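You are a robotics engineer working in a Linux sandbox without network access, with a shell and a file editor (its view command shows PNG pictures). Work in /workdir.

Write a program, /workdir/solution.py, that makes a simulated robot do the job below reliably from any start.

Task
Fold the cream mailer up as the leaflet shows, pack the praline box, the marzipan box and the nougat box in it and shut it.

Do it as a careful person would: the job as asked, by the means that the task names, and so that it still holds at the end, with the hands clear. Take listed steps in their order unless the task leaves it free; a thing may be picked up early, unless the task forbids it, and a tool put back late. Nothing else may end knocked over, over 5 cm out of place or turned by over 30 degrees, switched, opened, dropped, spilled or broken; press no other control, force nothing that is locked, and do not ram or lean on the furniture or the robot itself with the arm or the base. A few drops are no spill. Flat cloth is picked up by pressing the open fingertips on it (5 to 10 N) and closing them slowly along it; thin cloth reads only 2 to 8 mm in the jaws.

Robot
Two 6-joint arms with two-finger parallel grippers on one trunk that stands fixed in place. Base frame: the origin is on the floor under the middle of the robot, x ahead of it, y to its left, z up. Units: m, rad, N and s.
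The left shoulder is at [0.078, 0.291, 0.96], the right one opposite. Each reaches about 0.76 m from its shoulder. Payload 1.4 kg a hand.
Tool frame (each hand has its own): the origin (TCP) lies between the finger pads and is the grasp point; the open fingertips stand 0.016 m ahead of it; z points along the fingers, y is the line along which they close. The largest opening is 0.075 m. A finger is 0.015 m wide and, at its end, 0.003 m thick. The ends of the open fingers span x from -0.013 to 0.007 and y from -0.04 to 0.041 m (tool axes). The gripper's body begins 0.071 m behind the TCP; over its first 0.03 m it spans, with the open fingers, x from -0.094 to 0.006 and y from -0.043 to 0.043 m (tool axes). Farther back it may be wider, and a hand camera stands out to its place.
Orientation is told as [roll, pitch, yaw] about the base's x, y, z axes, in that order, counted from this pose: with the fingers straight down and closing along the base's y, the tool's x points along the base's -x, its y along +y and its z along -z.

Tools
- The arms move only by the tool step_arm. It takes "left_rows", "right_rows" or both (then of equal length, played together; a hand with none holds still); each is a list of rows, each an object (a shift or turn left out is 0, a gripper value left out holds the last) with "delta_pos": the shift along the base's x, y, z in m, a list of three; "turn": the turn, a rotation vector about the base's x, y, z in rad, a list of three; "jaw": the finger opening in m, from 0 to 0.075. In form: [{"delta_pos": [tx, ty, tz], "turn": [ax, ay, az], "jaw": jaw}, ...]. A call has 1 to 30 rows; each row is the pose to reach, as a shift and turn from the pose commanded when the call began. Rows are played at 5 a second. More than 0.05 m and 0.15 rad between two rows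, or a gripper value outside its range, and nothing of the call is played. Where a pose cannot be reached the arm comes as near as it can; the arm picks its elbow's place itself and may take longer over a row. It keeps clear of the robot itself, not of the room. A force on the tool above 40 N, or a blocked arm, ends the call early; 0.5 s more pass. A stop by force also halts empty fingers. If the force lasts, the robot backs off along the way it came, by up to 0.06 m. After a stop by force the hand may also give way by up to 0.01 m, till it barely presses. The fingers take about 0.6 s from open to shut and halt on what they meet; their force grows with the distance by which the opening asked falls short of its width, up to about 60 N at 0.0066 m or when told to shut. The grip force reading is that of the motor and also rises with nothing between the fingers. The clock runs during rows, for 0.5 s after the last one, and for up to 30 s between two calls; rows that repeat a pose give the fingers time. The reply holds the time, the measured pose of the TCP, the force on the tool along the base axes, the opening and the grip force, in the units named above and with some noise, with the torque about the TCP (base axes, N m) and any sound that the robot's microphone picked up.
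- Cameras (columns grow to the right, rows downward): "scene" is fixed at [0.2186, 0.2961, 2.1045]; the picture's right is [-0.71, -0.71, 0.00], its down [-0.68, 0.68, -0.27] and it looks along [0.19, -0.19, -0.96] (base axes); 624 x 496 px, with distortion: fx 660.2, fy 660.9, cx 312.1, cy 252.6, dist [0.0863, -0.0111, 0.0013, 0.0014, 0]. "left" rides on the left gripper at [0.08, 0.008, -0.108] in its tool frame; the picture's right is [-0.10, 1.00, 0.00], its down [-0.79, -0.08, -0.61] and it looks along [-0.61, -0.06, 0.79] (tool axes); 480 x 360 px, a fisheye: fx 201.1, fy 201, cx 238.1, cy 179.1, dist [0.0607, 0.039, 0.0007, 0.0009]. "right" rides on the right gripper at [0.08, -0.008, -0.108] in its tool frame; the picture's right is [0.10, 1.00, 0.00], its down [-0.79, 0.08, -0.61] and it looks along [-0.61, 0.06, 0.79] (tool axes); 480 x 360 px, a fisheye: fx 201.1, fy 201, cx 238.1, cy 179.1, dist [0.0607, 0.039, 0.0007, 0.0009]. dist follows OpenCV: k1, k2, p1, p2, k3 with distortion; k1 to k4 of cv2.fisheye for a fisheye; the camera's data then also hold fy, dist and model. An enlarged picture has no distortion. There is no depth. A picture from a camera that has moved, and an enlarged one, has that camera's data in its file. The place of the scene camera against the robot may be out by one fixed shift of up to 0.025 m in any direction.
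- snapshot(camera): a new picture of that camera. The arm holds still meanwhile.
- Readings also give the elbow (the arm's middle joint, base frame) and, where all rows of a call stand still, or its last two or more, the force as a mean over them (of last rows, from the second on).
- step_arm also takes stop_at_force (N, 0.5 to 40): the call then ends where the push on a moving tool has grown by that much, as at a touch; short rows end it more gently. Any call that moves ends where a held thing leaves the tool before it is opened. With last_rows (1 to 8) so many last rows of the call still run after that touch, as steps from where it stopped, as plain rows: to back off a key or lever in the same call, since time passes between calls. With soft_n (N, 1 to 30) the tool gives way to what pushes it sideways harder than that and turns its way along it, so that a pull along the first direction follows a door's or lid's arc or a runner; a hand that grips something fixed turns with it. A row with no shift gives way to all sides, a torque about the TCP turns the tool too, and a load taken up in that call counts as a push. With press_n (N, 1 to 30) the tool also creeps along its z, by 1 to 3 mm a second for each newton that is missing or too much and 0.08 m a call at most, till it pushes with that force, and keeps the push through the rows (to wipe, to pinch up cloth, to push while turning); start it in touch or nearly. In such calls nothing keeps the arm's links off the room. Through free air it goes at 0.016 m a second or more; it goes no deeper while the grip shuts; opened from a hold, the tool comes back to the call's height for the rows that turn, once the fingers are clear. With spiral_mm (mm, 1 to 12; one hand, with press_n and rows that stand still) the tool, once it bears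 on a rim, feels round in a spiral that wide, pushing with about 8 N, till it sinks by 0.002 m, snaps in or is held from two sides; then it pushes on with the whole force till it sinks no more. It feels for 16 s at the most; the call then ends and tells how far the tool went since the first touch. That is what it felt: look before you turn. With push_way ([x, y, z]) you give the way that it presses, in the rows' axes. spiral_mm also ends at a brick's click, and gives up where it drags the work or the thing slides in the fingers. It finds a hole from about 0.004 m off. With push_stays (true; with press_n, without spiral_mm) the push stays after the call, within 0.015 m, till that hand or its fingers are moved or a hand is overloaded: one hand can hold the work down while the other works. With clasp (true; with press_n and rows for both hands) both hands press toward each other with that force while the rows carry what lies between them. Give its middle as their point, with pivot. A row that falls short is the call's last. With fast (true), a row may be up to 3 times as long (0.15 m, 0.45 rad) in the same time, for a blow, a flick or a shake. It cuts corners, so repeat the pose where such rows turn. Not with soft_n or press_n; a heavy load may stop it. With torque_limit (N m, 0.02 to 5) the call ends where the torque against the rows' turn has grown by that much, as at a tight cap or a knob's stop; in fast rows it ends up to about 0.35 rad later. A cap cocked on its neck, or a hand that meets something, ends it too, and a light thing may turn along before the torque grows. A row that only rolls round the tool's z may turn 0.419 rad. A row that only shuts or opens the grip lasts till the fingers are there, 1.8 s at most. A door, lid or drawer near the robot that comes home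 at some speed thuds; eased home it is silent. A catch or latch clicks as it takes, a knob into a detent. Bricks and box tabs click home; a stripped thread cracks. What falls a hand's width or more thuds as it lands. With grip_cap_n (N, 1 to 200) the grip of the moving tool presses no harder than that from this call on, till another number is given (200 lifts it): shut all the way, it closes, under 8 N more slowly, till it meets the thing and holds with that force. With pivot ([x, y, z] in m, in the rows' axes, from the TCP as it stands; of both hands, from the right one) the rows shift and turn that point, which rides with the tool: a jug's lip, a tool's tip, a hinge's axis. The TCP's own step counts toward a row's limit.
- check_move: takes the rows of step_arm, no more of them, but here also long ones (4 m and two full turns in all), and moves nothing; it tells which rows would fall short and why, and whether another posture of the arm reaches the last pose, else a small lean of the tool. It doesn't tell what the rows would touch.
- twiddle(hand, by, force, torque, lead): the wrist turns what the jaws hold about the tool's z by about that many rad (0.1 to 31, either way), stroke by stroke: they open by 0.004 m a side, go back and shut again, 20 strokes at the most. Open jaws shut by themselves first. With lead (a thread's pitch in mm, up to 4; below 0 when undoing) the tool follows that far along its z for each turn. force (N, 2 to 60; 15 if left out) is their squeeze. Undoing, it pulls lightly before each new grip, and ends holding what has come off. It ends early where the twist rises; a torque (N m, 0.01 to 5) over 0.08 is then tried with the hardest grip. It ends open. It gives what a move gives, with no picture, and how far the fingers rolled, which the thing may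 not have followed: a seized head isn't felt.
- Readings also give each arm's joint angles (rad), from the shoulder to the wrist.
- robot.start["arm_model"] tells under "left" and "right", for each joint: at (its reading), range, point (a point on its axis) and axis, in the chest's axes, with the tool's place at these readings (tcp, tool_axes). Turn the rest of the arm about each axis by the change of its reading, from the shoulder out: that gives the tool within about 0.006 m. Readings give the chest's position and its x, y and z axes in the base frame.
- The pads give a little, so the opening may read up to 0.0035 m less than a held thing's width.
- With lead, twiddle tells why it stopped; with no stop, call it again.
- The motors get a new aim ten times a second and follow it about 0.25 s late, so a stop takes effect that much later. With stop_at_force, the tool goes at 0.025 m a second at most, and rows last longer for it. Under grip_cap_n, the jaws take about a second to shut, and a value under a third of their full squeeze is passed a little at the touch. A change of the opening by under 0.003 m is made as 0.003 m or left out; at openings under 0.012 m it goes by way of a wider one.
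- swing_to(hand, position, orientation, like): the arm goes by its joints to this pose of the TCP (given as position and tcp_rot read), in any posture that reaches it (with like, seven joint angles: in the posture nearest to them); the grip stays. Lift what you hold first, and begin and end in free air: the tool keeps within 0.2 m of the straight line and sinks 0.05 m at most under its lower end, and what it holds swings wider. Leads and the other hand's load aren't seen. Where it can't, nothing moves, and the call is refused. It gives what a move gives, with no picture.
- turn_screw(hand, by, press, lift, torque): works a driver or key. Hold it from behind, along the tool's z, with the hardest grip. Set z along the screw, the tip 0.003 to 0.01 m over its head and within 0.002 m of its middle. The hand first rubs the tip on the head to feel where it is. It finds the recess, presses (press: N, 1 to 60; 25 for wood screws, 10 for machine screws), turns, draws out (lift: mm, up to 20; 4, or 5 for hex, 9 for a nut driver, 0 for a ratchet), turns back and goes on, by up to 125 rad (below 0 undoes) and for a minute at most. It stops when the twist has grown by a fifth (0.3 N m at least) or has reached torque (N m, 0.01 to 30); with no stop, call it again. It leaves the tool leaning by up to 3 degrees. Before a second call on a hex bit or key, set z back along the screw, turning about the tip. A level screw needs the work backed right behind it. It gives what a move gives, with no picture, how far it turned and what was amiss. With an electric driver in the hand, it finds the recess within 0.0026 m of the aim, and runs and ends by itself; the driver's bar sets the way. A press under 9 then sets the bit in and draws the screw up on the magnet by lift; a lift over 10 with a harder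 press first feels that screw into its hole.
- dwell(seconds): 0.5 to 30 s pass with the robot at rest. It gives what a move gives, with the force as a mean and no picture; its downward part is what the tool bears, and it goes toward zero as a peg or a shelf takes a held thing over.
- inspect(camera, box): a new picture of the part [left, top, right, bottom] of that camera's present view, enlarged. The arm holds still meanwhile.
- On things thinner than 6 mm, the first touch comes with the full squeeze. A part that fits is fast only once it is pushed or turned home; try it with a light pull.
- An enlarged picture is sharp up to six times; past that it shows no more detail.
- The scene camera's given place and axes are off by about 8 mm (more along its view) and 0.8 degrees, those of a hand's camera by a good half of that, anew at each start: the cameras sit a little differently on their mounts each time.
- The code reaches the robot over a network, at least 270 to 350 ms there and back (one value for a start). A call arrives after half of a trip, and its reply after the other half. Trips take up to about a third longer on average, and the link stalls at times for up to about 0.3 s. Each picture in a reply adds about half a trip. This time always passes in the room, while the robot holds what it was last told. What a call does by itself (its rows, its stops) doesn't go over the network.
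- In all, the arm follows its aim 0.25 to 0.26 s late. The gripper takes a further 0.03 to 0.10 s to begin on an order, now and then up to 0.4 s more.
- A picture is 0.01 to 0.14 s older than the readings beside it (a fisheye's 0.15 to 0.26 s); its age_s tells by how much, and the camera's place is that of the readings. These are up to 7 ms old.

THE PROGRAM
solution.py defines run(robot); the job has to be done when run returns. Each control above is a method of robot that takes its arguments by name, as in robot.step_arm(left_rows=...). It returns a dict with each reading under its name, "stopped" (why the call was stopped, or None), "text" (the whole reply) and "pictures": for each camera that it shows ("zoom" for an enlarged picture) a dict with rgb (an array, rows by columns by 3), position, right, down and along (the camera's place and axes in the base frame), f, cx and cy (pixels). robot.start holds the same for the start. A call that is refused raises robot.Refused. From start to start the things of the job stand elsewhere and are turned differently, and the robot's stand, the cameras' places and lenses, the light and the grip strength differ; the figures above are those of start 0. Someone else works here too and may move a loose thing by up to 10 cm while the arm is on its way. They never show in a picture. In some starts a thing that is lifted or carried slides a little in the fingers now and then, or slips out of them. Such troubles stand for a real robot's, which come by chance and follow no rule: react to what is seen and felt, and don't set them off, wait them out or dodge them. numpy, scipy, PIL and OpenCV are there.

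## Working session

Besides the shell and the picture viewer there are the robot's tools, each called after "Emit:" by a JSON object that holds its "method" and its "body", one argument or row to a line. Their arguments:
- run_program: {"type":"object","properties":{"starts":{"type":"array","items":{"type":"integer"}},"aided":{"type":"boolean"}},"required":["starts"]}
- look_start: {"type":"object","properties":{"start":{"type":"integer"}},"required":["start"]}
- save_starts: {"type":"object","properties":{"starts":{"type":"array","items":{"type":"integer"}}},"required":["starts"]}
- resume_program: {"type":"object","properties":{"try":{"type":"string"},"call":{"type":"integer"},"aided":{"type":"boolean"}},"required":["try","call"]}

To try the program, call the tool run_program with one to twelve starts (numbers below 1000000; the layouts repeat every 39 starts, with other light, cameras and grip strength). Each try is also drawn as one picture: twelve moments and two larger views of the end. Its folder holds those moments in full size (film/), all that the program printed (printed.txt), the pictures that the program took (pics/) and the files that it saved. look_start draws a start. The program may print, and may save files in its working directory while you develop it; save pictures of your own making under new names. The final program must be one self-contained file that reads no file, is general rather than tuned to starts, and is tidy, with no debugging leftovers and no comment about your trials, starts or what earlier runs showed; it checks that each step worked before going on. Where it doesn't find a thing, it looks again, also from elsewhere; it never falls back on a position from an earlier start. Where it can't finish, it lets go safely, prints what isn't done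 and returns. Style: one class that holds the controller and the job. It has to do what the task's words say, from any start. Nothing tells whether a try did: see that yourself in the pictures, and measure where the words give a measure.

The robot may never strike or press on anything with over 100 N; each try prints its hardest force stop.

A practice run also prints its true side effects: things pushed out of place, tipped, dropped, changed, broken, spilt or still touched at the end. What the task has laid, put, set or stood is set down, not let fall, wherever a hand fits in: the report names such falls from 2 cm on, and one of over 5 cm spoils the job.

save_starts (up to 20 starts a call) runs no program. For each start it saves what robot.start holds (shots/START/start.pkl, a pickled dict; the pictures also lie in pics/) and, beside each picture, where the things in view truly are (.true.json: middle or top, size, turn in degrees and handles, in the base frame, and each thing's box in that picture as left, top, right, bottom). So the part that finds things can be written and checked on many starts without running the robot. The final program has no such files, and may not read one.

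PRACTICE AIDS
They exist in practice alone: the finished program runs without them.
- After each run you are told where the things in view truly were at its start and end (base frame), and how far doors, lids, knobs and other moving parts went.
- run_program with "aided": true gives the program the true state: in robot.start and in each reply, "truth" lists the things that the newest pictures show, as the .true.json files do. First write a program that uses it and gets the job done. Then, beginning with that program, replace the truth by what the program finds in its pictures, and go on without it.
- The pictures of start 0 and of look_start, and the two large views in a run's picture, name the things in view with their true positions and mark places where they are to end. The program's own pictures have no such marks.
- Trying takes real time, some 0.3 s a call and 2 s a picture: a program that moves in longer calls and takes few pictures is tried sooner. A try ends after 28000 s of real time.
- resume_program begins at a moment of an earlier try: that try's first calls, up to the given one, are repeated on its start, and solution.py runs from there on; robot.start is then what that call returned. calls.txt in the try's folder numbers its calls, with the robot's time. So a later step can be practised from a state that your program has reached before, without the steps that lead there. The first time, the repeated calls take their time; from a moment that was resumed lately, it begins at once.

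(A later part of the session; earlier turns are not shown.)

```bash
cd /workdir; grep -n "def " dev/job.py
```

```text
81:def turn(vector):
85:def linked(axes, points, angles, parents):
97:def turn_of(matrix):
101:def unit(vector):
105:def wrapped(angle):
109:def sind(angle):
113:def cosd(angle):
117:def make_panels():
119:    def whole(half):
146:def outer_edge(name):
154:def raster(outlines, holes=()):
162:def look_up(table, uv, *index):
168:def covered(mask, uv, *index):
172:def make_hand():
188:def make_edges():
205:def make_cuboid():
244:def project(view, points):
263:def sample(image, pixels):
274:    def __init__(self, robot):
296:    def learn_arm(self, hand):
310:    def read_pose(self, hand):
314:    def read_joints(self, hand):
318:    def forward(self, hand, q):
324:    def inverse(self, hand, place, axes, q):
336:    def sag(self, hand, q):
341:    def true_pose(self, hand, q, state=None):
349:    def joints_for(self, hand, place, axes, guess):
359:    def pose(self, hand):
362:    def resync(self, hand):
367:    def anchor(self, hand):
375:    def plan(self, hand, aims, pace):
406:    def reach(self, hand, place, axes, guess):
416:    def leverage(self, hand, row):
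421:    def give(self, hand, row):
426:    def command(self, hand, row):
432:    def force(self, hand):
439:    def move(self, ways, pace=30, trimmed=False, cap=200):
451:    def travel(self, ways):
462:    def correct(self, hand, firm=None):
472:    def steer(self, hand, aims, chunk=3, pace=8, within=2.0, tries=3, trimmed=False, cap=200):
485:    def cut_up(self, orders):
496:    def play(self, orders, cap):
528:    def harmless(self, stop):
537:    def fold(self, name):
540:    def set_folds(self, folds):
544:    def basis(self):
547:    def world(self, point):
550:    def local(self, point):
554:    def attitude(heading=0.0, lean_u=0.0, lean_v=0.0):
559:    def aim(self, point, axes=None, jaw=None, force=(0, 0, 0), torque=(0, 0, 0), at=(0, 0, 16), **more):
573:    def frames(self, state=None):
580:    def make_view(self, camera, picture):
592:    def unhidden(self, view):
608:    def snap(self, camera):
611:    def camera_pose(self, view, state):
617:    def seat_camera(self, hand, views):
630:        def seated(change):
633:        def pixels(change, points):
654:    def edge_points(self, rots, shifts, eye, pick=slice(None)):
666:    def crossings(rots, shifts, eye, points):
674:    def edges_in_sight(self, view, state, every=1):
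692:    def pixel_values(image, pixels, *index):
696:    def match_edges(self, view, state, reach):
719:    def edge_maps(view, spread):
730:    def support(self, views, state, moves=np.zeros((1, 2))):
740:    def search(self, views):
744:        def around(k, step):
769:    def sweep(self, views):
785:    def edge_system(self, view, state, match):
801:    def camera_twists(self, view, state):
806:    def loosen(self, shift, yaw, folds=np.zeros(len(NAMES))):
810:    def track(self, views, reaches=(4, 3, 2, 2), start=None):
836:    def top_view(self, view, height, pitch):
846:    def tints(self, view):
848:        def split(colour):
859:    def off_blank(self, points):
863:    def find_table_edge(self, views):
875:    def find_leaflet(self, view):
893:    def treat_evidence(self, view, name):
895:        def above(value, limit, width):
909:    def search_treat(self, view, name, height):
932:    def outline_maps(view):
941:    def fit_treat(self, view, name, centre, yaw):
963:    def which_treat(view, centre, yaw, expected):
976:    def search_blank(self, view, near=None):
1005:    def scene(self, folds, place=None, tip=("front", 0.0)):
1015:    def body(self, hand, q, jaw):
1023:    def sent_body(self, hand, aim):
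1028:    def obstacle(self, hand):
1031:    def room(self, points, scene, touch, other, least=-np.inf):
1051:    def slack(self, hand, q):
1057:    def own_room(self, hand, q):
1065:    def rehearse(self, hand, aims, other=None, least=0.0):
1087:    def insist(self, plan, *given):
1098:    def go_to(self, hand, aim):
1100:        def detours(axes):
1134:    def get_to(self, hand, aim):
1143:    def vantage(self, hand, target, far, ahead, aside, spin=0):
1154:    def park(self, hand, first=0):
1165:    def survey(self):
1191:    def lookout(x, y, lean):
1194:    def overview(self):
1207:    def calibrate(self, hand):
1227:    def take_bearings(self, view):
1240:    def apart(first, second):
1244:    def locate(self, views, thorough=False, least=0.3):
1278:    def led(self):
1282:    def free(self):
1285:    def glance(self, hand):
1291:    def look(self):
1302:    def spot_treats(self, view):
1322:    def find_treat(self, name):
1332:    def course(self, *stops, step=8):
1342:    def at_rest(self, path):
1352:    def effort(self, name, aim, folds, rests, press):
1366:    def grasp(spot, into, side):
1371:    def pinches(self, name):
1390:    def on_panel(name, grasp, scene, jaw=0.0, back=0.0, **more):
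1396:    def find_hold(self, hand, bodies, scenes, spots, force):
1418:    def press(self, hand, aim):
1423:    def landing(aim):
1428:    def let_go(self, *hands):
1433:    def plan_grip(self, hand, name, start, scenes, bodies):
1446:    def clear_of(name):
1450:    def pinch(self, hand, name, grasp):
1459:    def gripping(self, hand):
1462:    def check_pinch(self, hand):
1466:    def holding(self, hand, scene, press=0.0, **more):
1469:    def lead(self, hand, path, press=0.0, stay=0, heave=lambda folds: 0.0):
1482:    def sprung(self):
1486:    def relax(self, hand):
1489:    def tow(self, hand, goal):
1497:    def release(self, hand):
1503:    def leeway(self, places):
1514:    def suppose(self, places, plan):
1527:    def places_near(self, x, y, yaw, inset=0.07):
1534:    def flat_places(self):
1541:    def arrange(self, plan, places, within=np.inf):
1558:    def bring(self, goal):
1572:    def route(self, goal):
1589:    def plan_slide(self, places):
1621:    def slide(self, places, force=8.0):
1637:    def leant(self, hand, point):
1645:    def by_flap(self, name, axes, far, height, jaw=28, force=(0, 0), aside=0.0, **more):
1652:    def lift_by_edge(self, hand, name, axes, push):
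1654:        def at(angle, force=(0, 0), gap=0.0, rows=1):
1669:    def push_over(self, name, axes, first, last, aside=0.0):
1674:        def at(angle, gap, pushing):
1688:    def bodies(self, hand, aims, other=None):
1693:    def wing_axes(self, aims_for, leans):
1707:    def plan_wing(self):
1716:    def raise_wing(self):
1736:    def plan_back(self):
1753:    def bear_down(self, hand):
1763:    def raise_back(self):
1782:    def plan_crease(self, grasp):
1795:    def crease_front(self):
1797:        def plan(start):
1806:        def plan_from_here():
1827:    def plan_push(self):
1843:    def push_aims(self, grasp, angle):
1847:    def farthest(self, hand, name, grasp, first):
1851:    def push_front(self):
1876:    def thread(self, hand, station, keys, ways):
1890:        def blocked(i, first, second):
1911:    def touching(self, name, spot, axes, scene, gap=0.0, force=0.0, back=0.0, **more):
1920:    def swayed(self, name, angle):
1927:    def plan_swing(self, hand, name, last):
1934:        def station(angle, axes):
1942:    def push_spot(self, hand, name):
1948:    def swing_aims(self, hand, name, turning, last):
1954:        def at(angle, gap=0.0, share=0.0, back=0.0, sway=last):
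1964:    def swing_flap(self, hand, name, last):
1976:    def roll_aims(self, side, along, lean_v, under):
1984:        def axes(lean):
2015:    def plan_roll(self, hand, other=None):
2028:    def roll_side(self, hand):
2055:    def find_top(self, hand, u, v, scenes, bodies, inset=0.0):
2069:    def press_top(self, hand, aim, force):
2076:    def plan_side(self, hand, start):
2091:    def loose_ears(self, side):
2094:    def joints_at(self, hand, aim):
2097:    def take_front(self, side):
2099:        def plan():
2111:    def rolled(self, side):
2114:    def press_side(self, hand):
2125:    def latch(self, folds):
2136:    def loose_flaps(self, hand):
2140:    def plan_flaps(self, hand):
2145:        def plan(held, lid):
2163:    def fold_flaps(self, hand):
2174:    def box_places(self):
2177:    def corner_aims(self, u, heading, lean_u):
2183:        def at(lid, tuck, gap=0.0, back=0.0, share=0.0, **more):
2201:    def lid_aims(self, spot, axes, first):
2203:        def at(lid, gap=0.0, force=0.0, **more):
2210:    def plan_press(self, hand, first, other, least=-np.inf):
2219:    def plan_shut(self):
2236:    def shut(self):
2259:    def hold_shut(self, hand, home):
2268:    def press_lid(self):
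2282:    def pick_aims(self, name, way):
2292:    def place_aims(self, name, way, lean, pitch):
2301:    def plan_pick(self, name):
2311:    def plan_place(self, name, way):
2324:    def pack(self, name):
2344:    def note_packed(self, name):
2348:    def feel_under(self, name, way, eye):
2362:    def look_inside(self, name):
2380:    def tints_at(self, view, points):
2387:    def carry(self, name, way, leans):
2421:    def check_grip(self, name):
2427:    def height_of(self, name):
2432:    def next_step(self):
2460:    def let_go_of_all(self):
2474:    def work(self):
2497:    def do(self):
```

```bash
cd /workdir; sed -n 1,80p dev/job.py; sed -n 272,572p dev/job.py
```

```text
"""Fold the mailer as its leaflet shows, pack the three treat boxes and shut it."""
import re
from collections import Counter
from contextlib import suppress
from functools import cache
from itertools import product, takewhile

import cv2
import numpy as np
from scipy.spatial import cKDTree
from scipy.spatial.transform import Rotation, Slerp

HANDS = ("left", "right")
TABLE = 0.72
UP = np.array([0.0, 0.0, 1.0])
TIP = np.array([0.0, 0.0, 0.016])
DOWNWARD = np.diag([-1.0, 1.0, -1.0])
JOINTS = [0, 1, 3, 4, 5, 6]
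STIFFNESS = np.array([80.0, 80.0, 80.0, 12.0, 10.0, 10.0])
FRICTION_LAG = np.array([4.0, 13.0, 8.0, 10.0, 9.0, 7.0]) * 1e-3
UNSEEN_GIVE = np.array([0.0, 0.0, 0.0, 0.01, 0.01, 0.01])
STRAIN = 0.15
STRAIGHT_ELBOW = 0.25
HALF_CARD = 0.0015
OTHER = {"left": "right", "right": "left"}
SIGN = {"left": -1, "right": 1}
SIDE = (" outer", " top", " inner")
EARS = (" front ear", " back ear")
OPEN = 0.03
FLOOR_SPOTS = sorted(product((0, -30, 30, -60, 60), (0, -22, 22, -34, -42)), key=lambda spot: np.hypot(*spot))
HOLD_WAYS = sorted(product((0, -30, 30, -60, 60, -90, 90, -120, 120), (0, 12, -12, 23, -23, 33, -33), (0, -10, -20, -30, 10)),
                   key=lambda way: np.hypot(*way[1:]))
# Rolling a side up: its three creases' angles, the finger's distance down the inner wall, the hand's lean.
SIDE_ROLL = ((14, 3, 3, 47, 55), (40, 8, 8, 46, 50), (65, 8, 8, 44, 44), (90, 12, 8, 42, 35), (90, 44, 13, 42, 24),
             (90, 74, 14, 42, 12), (90, 86, 30, 42, 6), (90, 90, 50, 43, 2), (90, 88, 72, 45, 0))
# How far backward a crease can rest, and how far forward.
LEAST_ANGLES = {"tuck": -15, "wing": -30, "lid": -48, "back ear": -55}
MOST_ANGLE = 1.85
ELASTIC = 11.0
KEPT = 0.6
SLIP = 0.45
YIELD = 18.0
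TUCK_YIELD = 30.0
EAR_PEAK = 156.0
WING_UP = 92.0
TIPPED = 12.0
PAST_UPRIGHT = 98.0
LIFTED = 56.0
TOP_SPOTS = [(81, -8), (78, 16), (83, -22), (80, 24), (77, -14)]
DRAG_GRIP = 10.0
SWAY = 99.0
# Leading the back wall over: its angle, and those of the lid, the wing and the ears that the table bends.
BACK_COURSE = ((35, 0, 25, 0), (70, 0, 5, 0), (100, 0, 0, 0), (134, -34, -8, 0), (162, -62, -15, -75))
# The lid's flaps: the least angle at which each goes into the box, and how far it is swung over.
FLAPS = {"tuck": (52, 124), "left wing": (83, 165), "right wing": (83, 158)}
PUSH_SPOTS = {"front ear": (126, -87), "back ear": (126, 87), "back": (75, 90), "wing": (123, 170), "tuck": (-25, 266)}
MOST_TRIES = 6
ROOMY = 12.0
HOOK = 32.0
TUCKED = 115.0
SETTLE = 28
CAUGHT = 66.0
TREATS = {"praline box": (0.020, 0.037, 0.0095), "marzipan box": (0.020, 0.038, 0.0085), "nougat box": (0.019, 0.036, 0.0085)}
# Where each box is to lie across the mailer's floor, and how far to the right of that it is lowered.
SLOT = {"praline box": (-42, 0), "marzipan box": (2, 6), "nougat box": (44, 6)}
# The least by which each treat's box is greener or redder than the card.
TINTS = {"praline box": -0.24, "marzipan box": -0.24, "nougat box": 0.05}
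GENTLE = 10.0
GRIP_HEIGHT = 0.008
BOARD = 0.01
# Ways to look at something: distance, lean back, lean outward, turn about the fingers.
PARKS = [(0.26, 12, 38), (0.28, 0, 32), (0.28, 26, 44)]
SURVEY_WAYS = [(0.24, 0, 10, 0), (0.17, 8, 8, 0), (0.13, 15, 20, 70), (0.13, 25, -10, -35), (0.14, 15, 45, 0)]
LOOKOUTS = [(0.25, 0.52, 0), (0.32, 0.2, 0), (0.4, 0.1, 14)]
VIAS = [(0, 0.1, 0.24), (-0.06, 0.2, 0.2), (-0.08, 0.1, 0.3)]
SEARCH_SPOTS = [(0.47, -0.22), (0.36, -0.24), (0.58, -0.2), (0.45, -0.05), (0.3, -0.14), (0.47, -0.36), (0.42, 0.12)]

g=lambda v:','.join(f'{x:.0f}' for x in v)



class MailerJob:
    def __init__(self, robot):
        self.robot = robot
        self.reading = robot.start
        self.state = np.zeros(FOLD.stop)
        self.cov = np.diag(np.r_[ARM_SPREAD, ARM_SPREAD, 1.0, 1.0, 1.0, np.full(len(NAMES), 1e-4)] ** 2)
        self.chain, self.mount, self.lens = {}, {}, {}
        self.sent, self.last, self.jaw, self.trim = {}, {}, {}, {}
        self.blocks = {"platform": PLATFORM}
        self.rests = dict.fromkeys(NAMES, 0.0)
        self.held, self.carried, self.cargo = {}, None, None
        self.table_edge = 0.31
        self.wood = {}
        self.latched, self.laid, self.packed, self.clicks = set(), set(), set(), 0
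        self.tries, self.stumbles, self.stood, self.daring = Counter(), 0, 0.0, 0.0
        self.seen = np.zeros(len(NAMES))
        self.lag = {hand: np.array([FRICTION_LAG, FRICTION_LAG]) for hand in HANDS}
        for hand in HANDS:
            self.learn_arm(hand)
            self.resync(hand)

    # ---- the arms ----

    def learn_arm(self, hand):
        start = self.robot.start
        model, picture = start["arm_model"][hand], start["pictures"][hand]
        chest = np.array(start["chest position"])
        self.chain[hand] = dict(
            at=np.array(model["at"])[JOINTS], limits=np.array(model["range"])[JOINTS],
            points=np.array(model["point"])[JOINTS] + chest, axes=unit(np.array(model["axis"])[JOINTS]),
            tcp=np.array(model["tcp"]) + chest, tool=turn(turn_of(np.array(model["tool_axes"]).T)),
            rest=np.array([0.6 if hand == "left" else -0.6, 0.5, 1.2, 0.8, 1.57, 0.0]))
        self.chain[hand]["limits"][2, 0] = STRAIGHT_ELBOW
        place, axes = self.read_pose(hand)
        camera = np.c_[picture["right"], picture["down"], picture["along"]]
        self.mount[hand] = self.lens[hand] = (axes.T @ (picture["position"] - place), turn(turn_of(axes.T @ camera)))

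    def read_pose(self, hand):
        axes = Rotation.from_euler("xyz", self.reading[hand + "_tcp_rot"]).as_matrix() @ DOWNWARD
        return np.array(self.reading[hand + "_position"]), axes

    def read_joints(self, hand):
        guess = np.array(self.reading[hand + "_joint angles"])[JOINTS]
        return self.inverse(hand, *self.read_pose(hand), guess)[0]

    def forward(self, hand, q):
        chain = self.chain[hand]
        rots, shifts = linked(chain["axes"], chain["points"], q - chain["at"], range(-1, 5))
        points, axes = ((rots @ chain[key][..., None])[..., 0] for key in ("points", "axes"))
        return rots[-1] @ chain["tcp"] + shifts[-1], rots[-1] @ chain["tool"], points + shifts, axes

    def inverse(self, hand, place, axes, q):
        limits = self.chain[hand]["limits"]
        for _ in range(40):
            here, rot, points, hinges = self.forward(hand, q)
            error = np.concatenate([place - here, 0.2 * cv2.Rodrigues(axes @ rot.T)[0].ravel()])
            if np.abs(error).max() < 1e-5:
                break
            jac = np.concatenate([np.cross(hinges, here - points), 0.2 * hinges], 1).T
            step = jac.T @ np.linalg.solve(jac @ jac.T + 1e-5 * np.eye(6), error)
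            q = np.clip(q + step * min(1, 0.4 / np.abs(step).max()), limits[:, 0] - 0.1, limits[:, 1] + 0.1)
        return q, np.linalg.norm(error)

    def sag(self, hand, q):
        """How far the wrist hangs under the hand's weight without its motors telling."""
        place, axes, points, hinges = self.forward(hand, q)
        return UNSEEN_GIVE * (np.cross(hinges, place + axes @ (-0.03, 0, -0.12) - points) @ (-11 * UP))

    def true_pose(self, hand, q, state=None):
        errors = (self.state if state is None else state)[ARM[hand]]
        place, axes = self.forward(hand, q + errors[:6] + self.sag(hand, q))[:2]
        base, tilt = self.chain[hand]["points"][0], turn(errors[9:12])
        tip = base + tilt @ (place + axes @ TIP - base) + errors[6:9] + errors[18:]
        axes = turn(errors[15:18]) @ tilt @ axes
        return tip - axes @ TIP, axes

    def joints_for(self, hand, place, axes, guess):
        """The readings at which the tool truly has this pose, and whether the arm gets there."""
        errors, limits = self.state[ARM[hand]], self.chain[hand]["limits"]
        base, tilt = self.chain[hand]["points"][0], turn(errors[9:12])
        tip = base + tilt.T @ (place + axes @ TIP - errors[6:9] - errors[18:] - base)
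        axes = tilt.T @ turn(-errors[15:18]) @ axes
        q, miss = self.inverse(hand, tip - axes @ TIP, axes, guess + errors[:6])
        q = q - errors[:6] - self.sag(hand, q)
        return q, miss < 1e-3 and (q > limits[:, 0] + 0.02).all() and (q < limits[:, 1] - 0.02).all()

    def pose(self, hand):
        return self.true_pose(hand, self.read_joints(hand))

    def resync(self, hand):
        self.last[hand] = dict(q=self.read_joints(hand), jaw=self.reading[hand + "_width"], at=TIP, load=np.zeros(6),
                               way=np.zeros(6), strain=STRAIN)
        self.jaw[hand], self.trim[hand] = self.last[hand]["jaw"], np.zeros(6)

    def anchor(self, hand):
        """Command the pose that is read, so that it is known what the next rows count from."""
        reading, pose = self.reading, self.read_pose(hand)
        with suppress(self.robot.Refused):
            self.reading = self.robot.swing_to(hand=hand, position=reading[hand + "_position"], orientation=reading[hand + "_tcp_rot"],
                                               like=reading[hand + "_joint angles"])
        self.sent[hand], self.jaw[hand] = pose, -1.0

    def plan(self, hand, aims, pace):
        """Rows of joint readings that lead through the aims: straight lines, or by the joints for a swing."""
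        rows = [self.last[hand]]
        for aim in aims:
            old = rows[-1]
            place, axes = self.true_pose(hand, old["q"])
            at, load, jaw = aim.get("at", TIP), aim.get("load", np.zeros(6)), aim.get("jaw", old["jaw"])
            start, strain = place + axes @ at, old.get("strain", STRAIN)
            end, twist = aim.get("point", start), turn_of(aim.get("axes", axes) @ axes.T)
            step = aim.get("pace", pace) / 1000
            count = max(np.linalg.norm(end - start) / step, np.linalg.norm(twist) / min(0.11, 0.03 + 4 * step),
                        np.linalg.norm((load - old["load"])[:3]) / 3, aim.get("rows", 1))
            if aim.get("swing"):
                goal = self.reach(hand, end - aim["axes"] @ at, aim["axes"], self.chain[hand]["rest"])
                count = max(count, np.abs(goal - old["q"]) @ (14, 14, 10, 5, 5, 3) / 1.5, np.abs(goal - old["q"]).max() * 10)
            count = int(np.ceil(count - 1e-6))
            parts = np.arange(1, count + 1) / count
            if aim is aims[-1] and np.linalg.norm(end - start) / count > 0.007:
                parts = np.r_[parts[:-1], 1 - 0.4 / count, 1 - 0.12 / count, 1]
            for part in parts:
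                if aim.get("swing"):
                    q = old["q"] + part * (goal - old["q"])
                else:
                    rot = turn(twist * part) @ axes
                    q = self.reach(hand, start + (end - start) * part - rot @ at, rot, rows[-1]["q"])
                rows.append(dict(q=q, at=at, load=old["load"] + (load - old["load"]) * part, folds=aim.get("folds", {}),
                                 jaw=old["jaw"] + (jaw - old["jaw"]) * part if aim.get("ease") else jaw,
                                 strain=strain + (aim.get("strain", STRAIN) - strain) * part,
                                 way=np.clip(rows[-1]["way"] + (q - rows[-1]["q"]) / 0.0015, -1, 1)))
        return rows

    def reach(self, hand, place, axes, guess):
        """The readings for this pose, or for one that falls a few millimetres short of it."""
        q, possible = self.joints_for(hand, place, axes, guess)
        if not possible:
            q = np.clip(q, *(self.chain[hand]["limits"] + (0.02, -0.02)).T)
            nearest, rot = self.true_pose(hand, q)
            if np.linalg.norm(np.r_[nearest - place, 0.1 * turn_of(rot @ axes.T)]) > 0.01:
                raise Setback(f"the {hand} hand cannot reach {np.round(place, 3)}")
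        return q

    def leverage(self, hand, row):
        """How the row's tool point shifts and turns with each joint."""
        place, axes, points, hinges = self.forward(hand, row["q"])
        return np.c_[np.cross(hinges, place + axes @ row["at"] - points), hinges]

    def give(self, hand, row):
        """How far beyond the row's readings the soft joints have to be sent to push with its load."""
        give = self.leverage(hand, row) @ row["load"] / STIFFNESS
        return give / max(1, np.abs(give).max() / row.get("strain", STRAIN))

    def command(self, hand, row):
        """The pose to ask for so that the joints come to the row's readings and push with its load."""
        q = row["q"] + self.give(hand, row) + row["way"] * np.where(row["way"] > 0, *self.lag[hand]) + self.trim[hand]
        limits = self.chain[hand]["limits"]
        return self.forward(hand, np.clip(q, limits[:, 0] + 0.01, limits[:, 1] - 0.01))[:2]

    def force(self, hand):
        """The force that the tool exerts, from how far the joints stay behind their command."""
        row, q = self.last[hand], self.read_joints(hand)
        behind = self.inverse(hand, *self.sent[hand], q)[0] - q - row["way"] * np.where(row["way"] > 0, *self.lag[hand])
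        weight = 1 / FRICTION_LAG
        return np.linalg.lstsq(self.leverage(hand, dict(row, q=q))[:, :3] * (weight / STIFFNESS)[:, None], behind * weight)[0]

    def move(self, ways, pace=30, trimmed=False, cap=200):
        """Play each hand's aims; pace is the longest step of a row in mm, cap the hardest grip in N."""
        plans = {hand: self.plan(hand, aims, pace) for hand, aims in ways.items()}
        length = max(map(len, plans.values()))
        for hand, rows in plans.items():
            rows += rows[-1:] * (length + 1 - len(rows))
            self.trim[hand] = self.trim[hand] * trimmed
        orders = [{hand: (*self.command(hand, rows[i]), rows[i]) for hand, rows in plans.items()} for i in range(1, length + 1)]
        self.stumbles = 0
        while orders:
            orders = self.play(orders, cap)

    def travel(self, ways):
        """Move through free air, and learn from where the joints come to rest how much they stick."""
        before = {hand: self.last[hand]["q"] for hand in ways}
        self.move(ways)
        for hand in ways:
            row = self.last[hand]
            short = (row["q"] - self.read_joints(hand)) * row["way"]
            for j in np.flatnonzero(((row["q"] - before[hand]) * row["way"] > 0.04) & (np.abs(row["way"]) == 1)):
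                shares = (0.4, 0.2) if row["way"][j] > 0 else (0.2, 0.4)
                self.lag[hand][:, j] = np.clip(self.lag[hand][:, j] + np.multiply(shares, np.clip(short[j], -0.01, 0.01)), 0, 0.03)

    def correct(self, hand, firm=None):
        """Trim the commands by what the joints fall short, except along a firm contact. Gives the miss in mm."""
        row = self.last[hand]
        short, lever = row["q"] - self.read_joints(hand), self.leverage(hand, row)[:, :3]
        if firm is not None:
            torque = lever @ firm
            short -= torque / STIFFNESS * (torque @ short) / (torque @ (torque / STIFFNESS))
        self.trim[hand] = np.clip(self.trim[hand] + short, -3 / STIFFNESS - 0.01, 3 / STIFFNESS + 0.01)
        return np.linalg.norm(short @ lever) * 1000

    def steer(self, hand, aims, chunk=3, pace=8, within=2.0, tries=3, trimmed=False, cap=200):
        """Lead one hand through the aims in short stretches, correcting it by its readings."""
        for first in range(0, len(aims), chunk):
            stretch = aims[first:first + chunk]
            partner = {OTHER[hand]: [aim["partner"] for aim in stretch]} if "partner" in stretch[0] else {}
            self.move({hand: stretch} | partner, pace, trimmed or first > 0, cap)
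            miss = self.correct(hand, stretch[-1].get("firm"))
        for _ in range(tries):
            if miss < within:
                break
            self.move({hand: [dict(aims[-1], swing=False, rows=1)]}, pace, True, cap)
            miss = self.correct(hand, aims[-1].get("firm"))

    def cut_up(self, orders):
        """Steps through the ordered poses that are short enough for a row, each with the number of orders done by then."""
        poses = self.sent
        for done, order in enumerate(orders):
            gaps = {hand: (place - poses[hand][0], turn_of(axes @ poses[hand][1].T)) for hand, (place, axes, _) in order.items()}
            parts = 1 + int(max(max(np.linalg.norm(shift) / 0.046, np.linalg.norm(twist) / 0.14) for shift, twist in gaps.values()))
            for part in np.arange(1, parts + 1) / parts:
                yield done + int(part), {hand: (poses[hand][0] + part * shift, turn(part * twist) @ poses[hand][1], order[hand][2])
                                         for hand, (shift, twist) in gaps.items()}
            poses = order

    def play(self, orders, cap):
        """Make one call of the orders, and give those that are left."""
        steps, calls = list(self.cut_up(orders[:30]))[:30], {}
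        for hand in orders[0]:
            (origin, basis), calls[hand + "_rows"] = self.sent[hand], []
            for place, axes, row in (step[hand] for _, step in steps):
                order = dict(delta_pos=(place - origin).tolist(), turn=turn_of(axes @ basis.T).tolist())
                if abs(row["jaw"] - self.jaw[hand]) >= 0.003:
                    order["jaw"] = self.jaw[hand] = float(row["jaw"])
                calls[hand + "_rows"].append(order)
                self.sent[hand], self.last[hand] = (place, axes), dict(row, folds={})
                self.set_folds(row.get("folds", {}))
        try:
            self.reading = self.robot.step_arm(**calls, grip_cap_n=GENTLE if self.carried else cap)
        except self.robot.Refused as refusal:
            self.reading = dict(self.reading, text="", stopped=str(refusal))
        self.clicks += self.reading["text"].count("click")
        stop = self.reading["stopped"]
        halted = [hand for hand in HANDS if stop or f"{hand} hand out of reach" in self.reading["text"]]
        if not halted:
            return orders[steps[-1][0]:]
        idle, row = {hand: (*self.sent[hand], self.last[hand]) for hand in HANDS}, self.harmless(stop or "")
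        for hand in halted:
            self.anchor(hand)
        self.stumbles += 1
        if row and self.stumbles < 4:
            print('   stumble', stop[:70])
            return [idle | order for order in orders[min(max(1, steps[min(row, len(steps)) - 1][0]), len(orders) - 1):]]
        for hand in halted:
            self.resync(hand)
        raise Setback(stop or f"the {halted[0]} hand fell short")

    def harmless(self, stop):
        """The row at which a call stopped, if only card slid out of idle fingers or a hand met what it was to press on."""
        row, hand, why = (re.findall(r"row (\d+) \((\w+) hand\): the (held|arm)", stop) or [(0, "left", "")])[0]
        if why == "held":
            return int(row) * (hand not in self.held and not self.carried)
        return int(row) * (self.last[hand]["load"][2] < -5)

    # ---- the mailer's own frame: mm, u to its right, v toward its lid, heights above the table ----

    def fold(self, name):
        return float(np.degrees(self.state[FOLD][NAMES.index(name)]))

    def set_folds(self, folds):
        for name, angle in folds.items():
            self.state[FOLD][NAMES.index(name)] = np.radians(angle)

    def basis(self):
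        return turn(UP * self.state[PLACE][2])

    def world(self, point):
        return np.r_[self.state[PLACE][:2], TABLE] + self.basis() @ point / 1000

    def local(self, point):
        return (point - np.r_[self.state[PLACE][:2], TABLE]) @ self.basis() * 1000

    @staticmethod
    def attitude(heading=0.0, lean_u=0.0, lean_v=0.0):
        """Fingers down with the camera in front, turned by the heading, then the wrist leant toward u and v."""
        down = np.array([[0.0, -1.0, 0.0], [-1.0, 0.0, 0.0], [0.0, 0.0, -1.0]])
        return turn(np.radians([-lean_v, lean_u, 0])) @ turn(UP * np.radians(heading)) @ down

    def aim(self, point, axes=None, jaw=None, force=(0, 0, 0), torque=(0, 0, 0), at=(0, 0, 16), **more):
        """A waypoint: the tool's point `at` is to be at this point and exert this force and torque."""
        basis = self.basis()
        more.update(point=self.world(point), at=np.array(at) / 1000, load=np.r_[basis @ force, basis @ torque])
        if axes is not None:
            more["axes"] = basis @ axes
        if "firm" in more:
            more["firm"] = basis @ more["firm"]
        if jaw is not None:
            more["jaw"] = jaw / 1000
        return more

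    # ---- seeing ----
```

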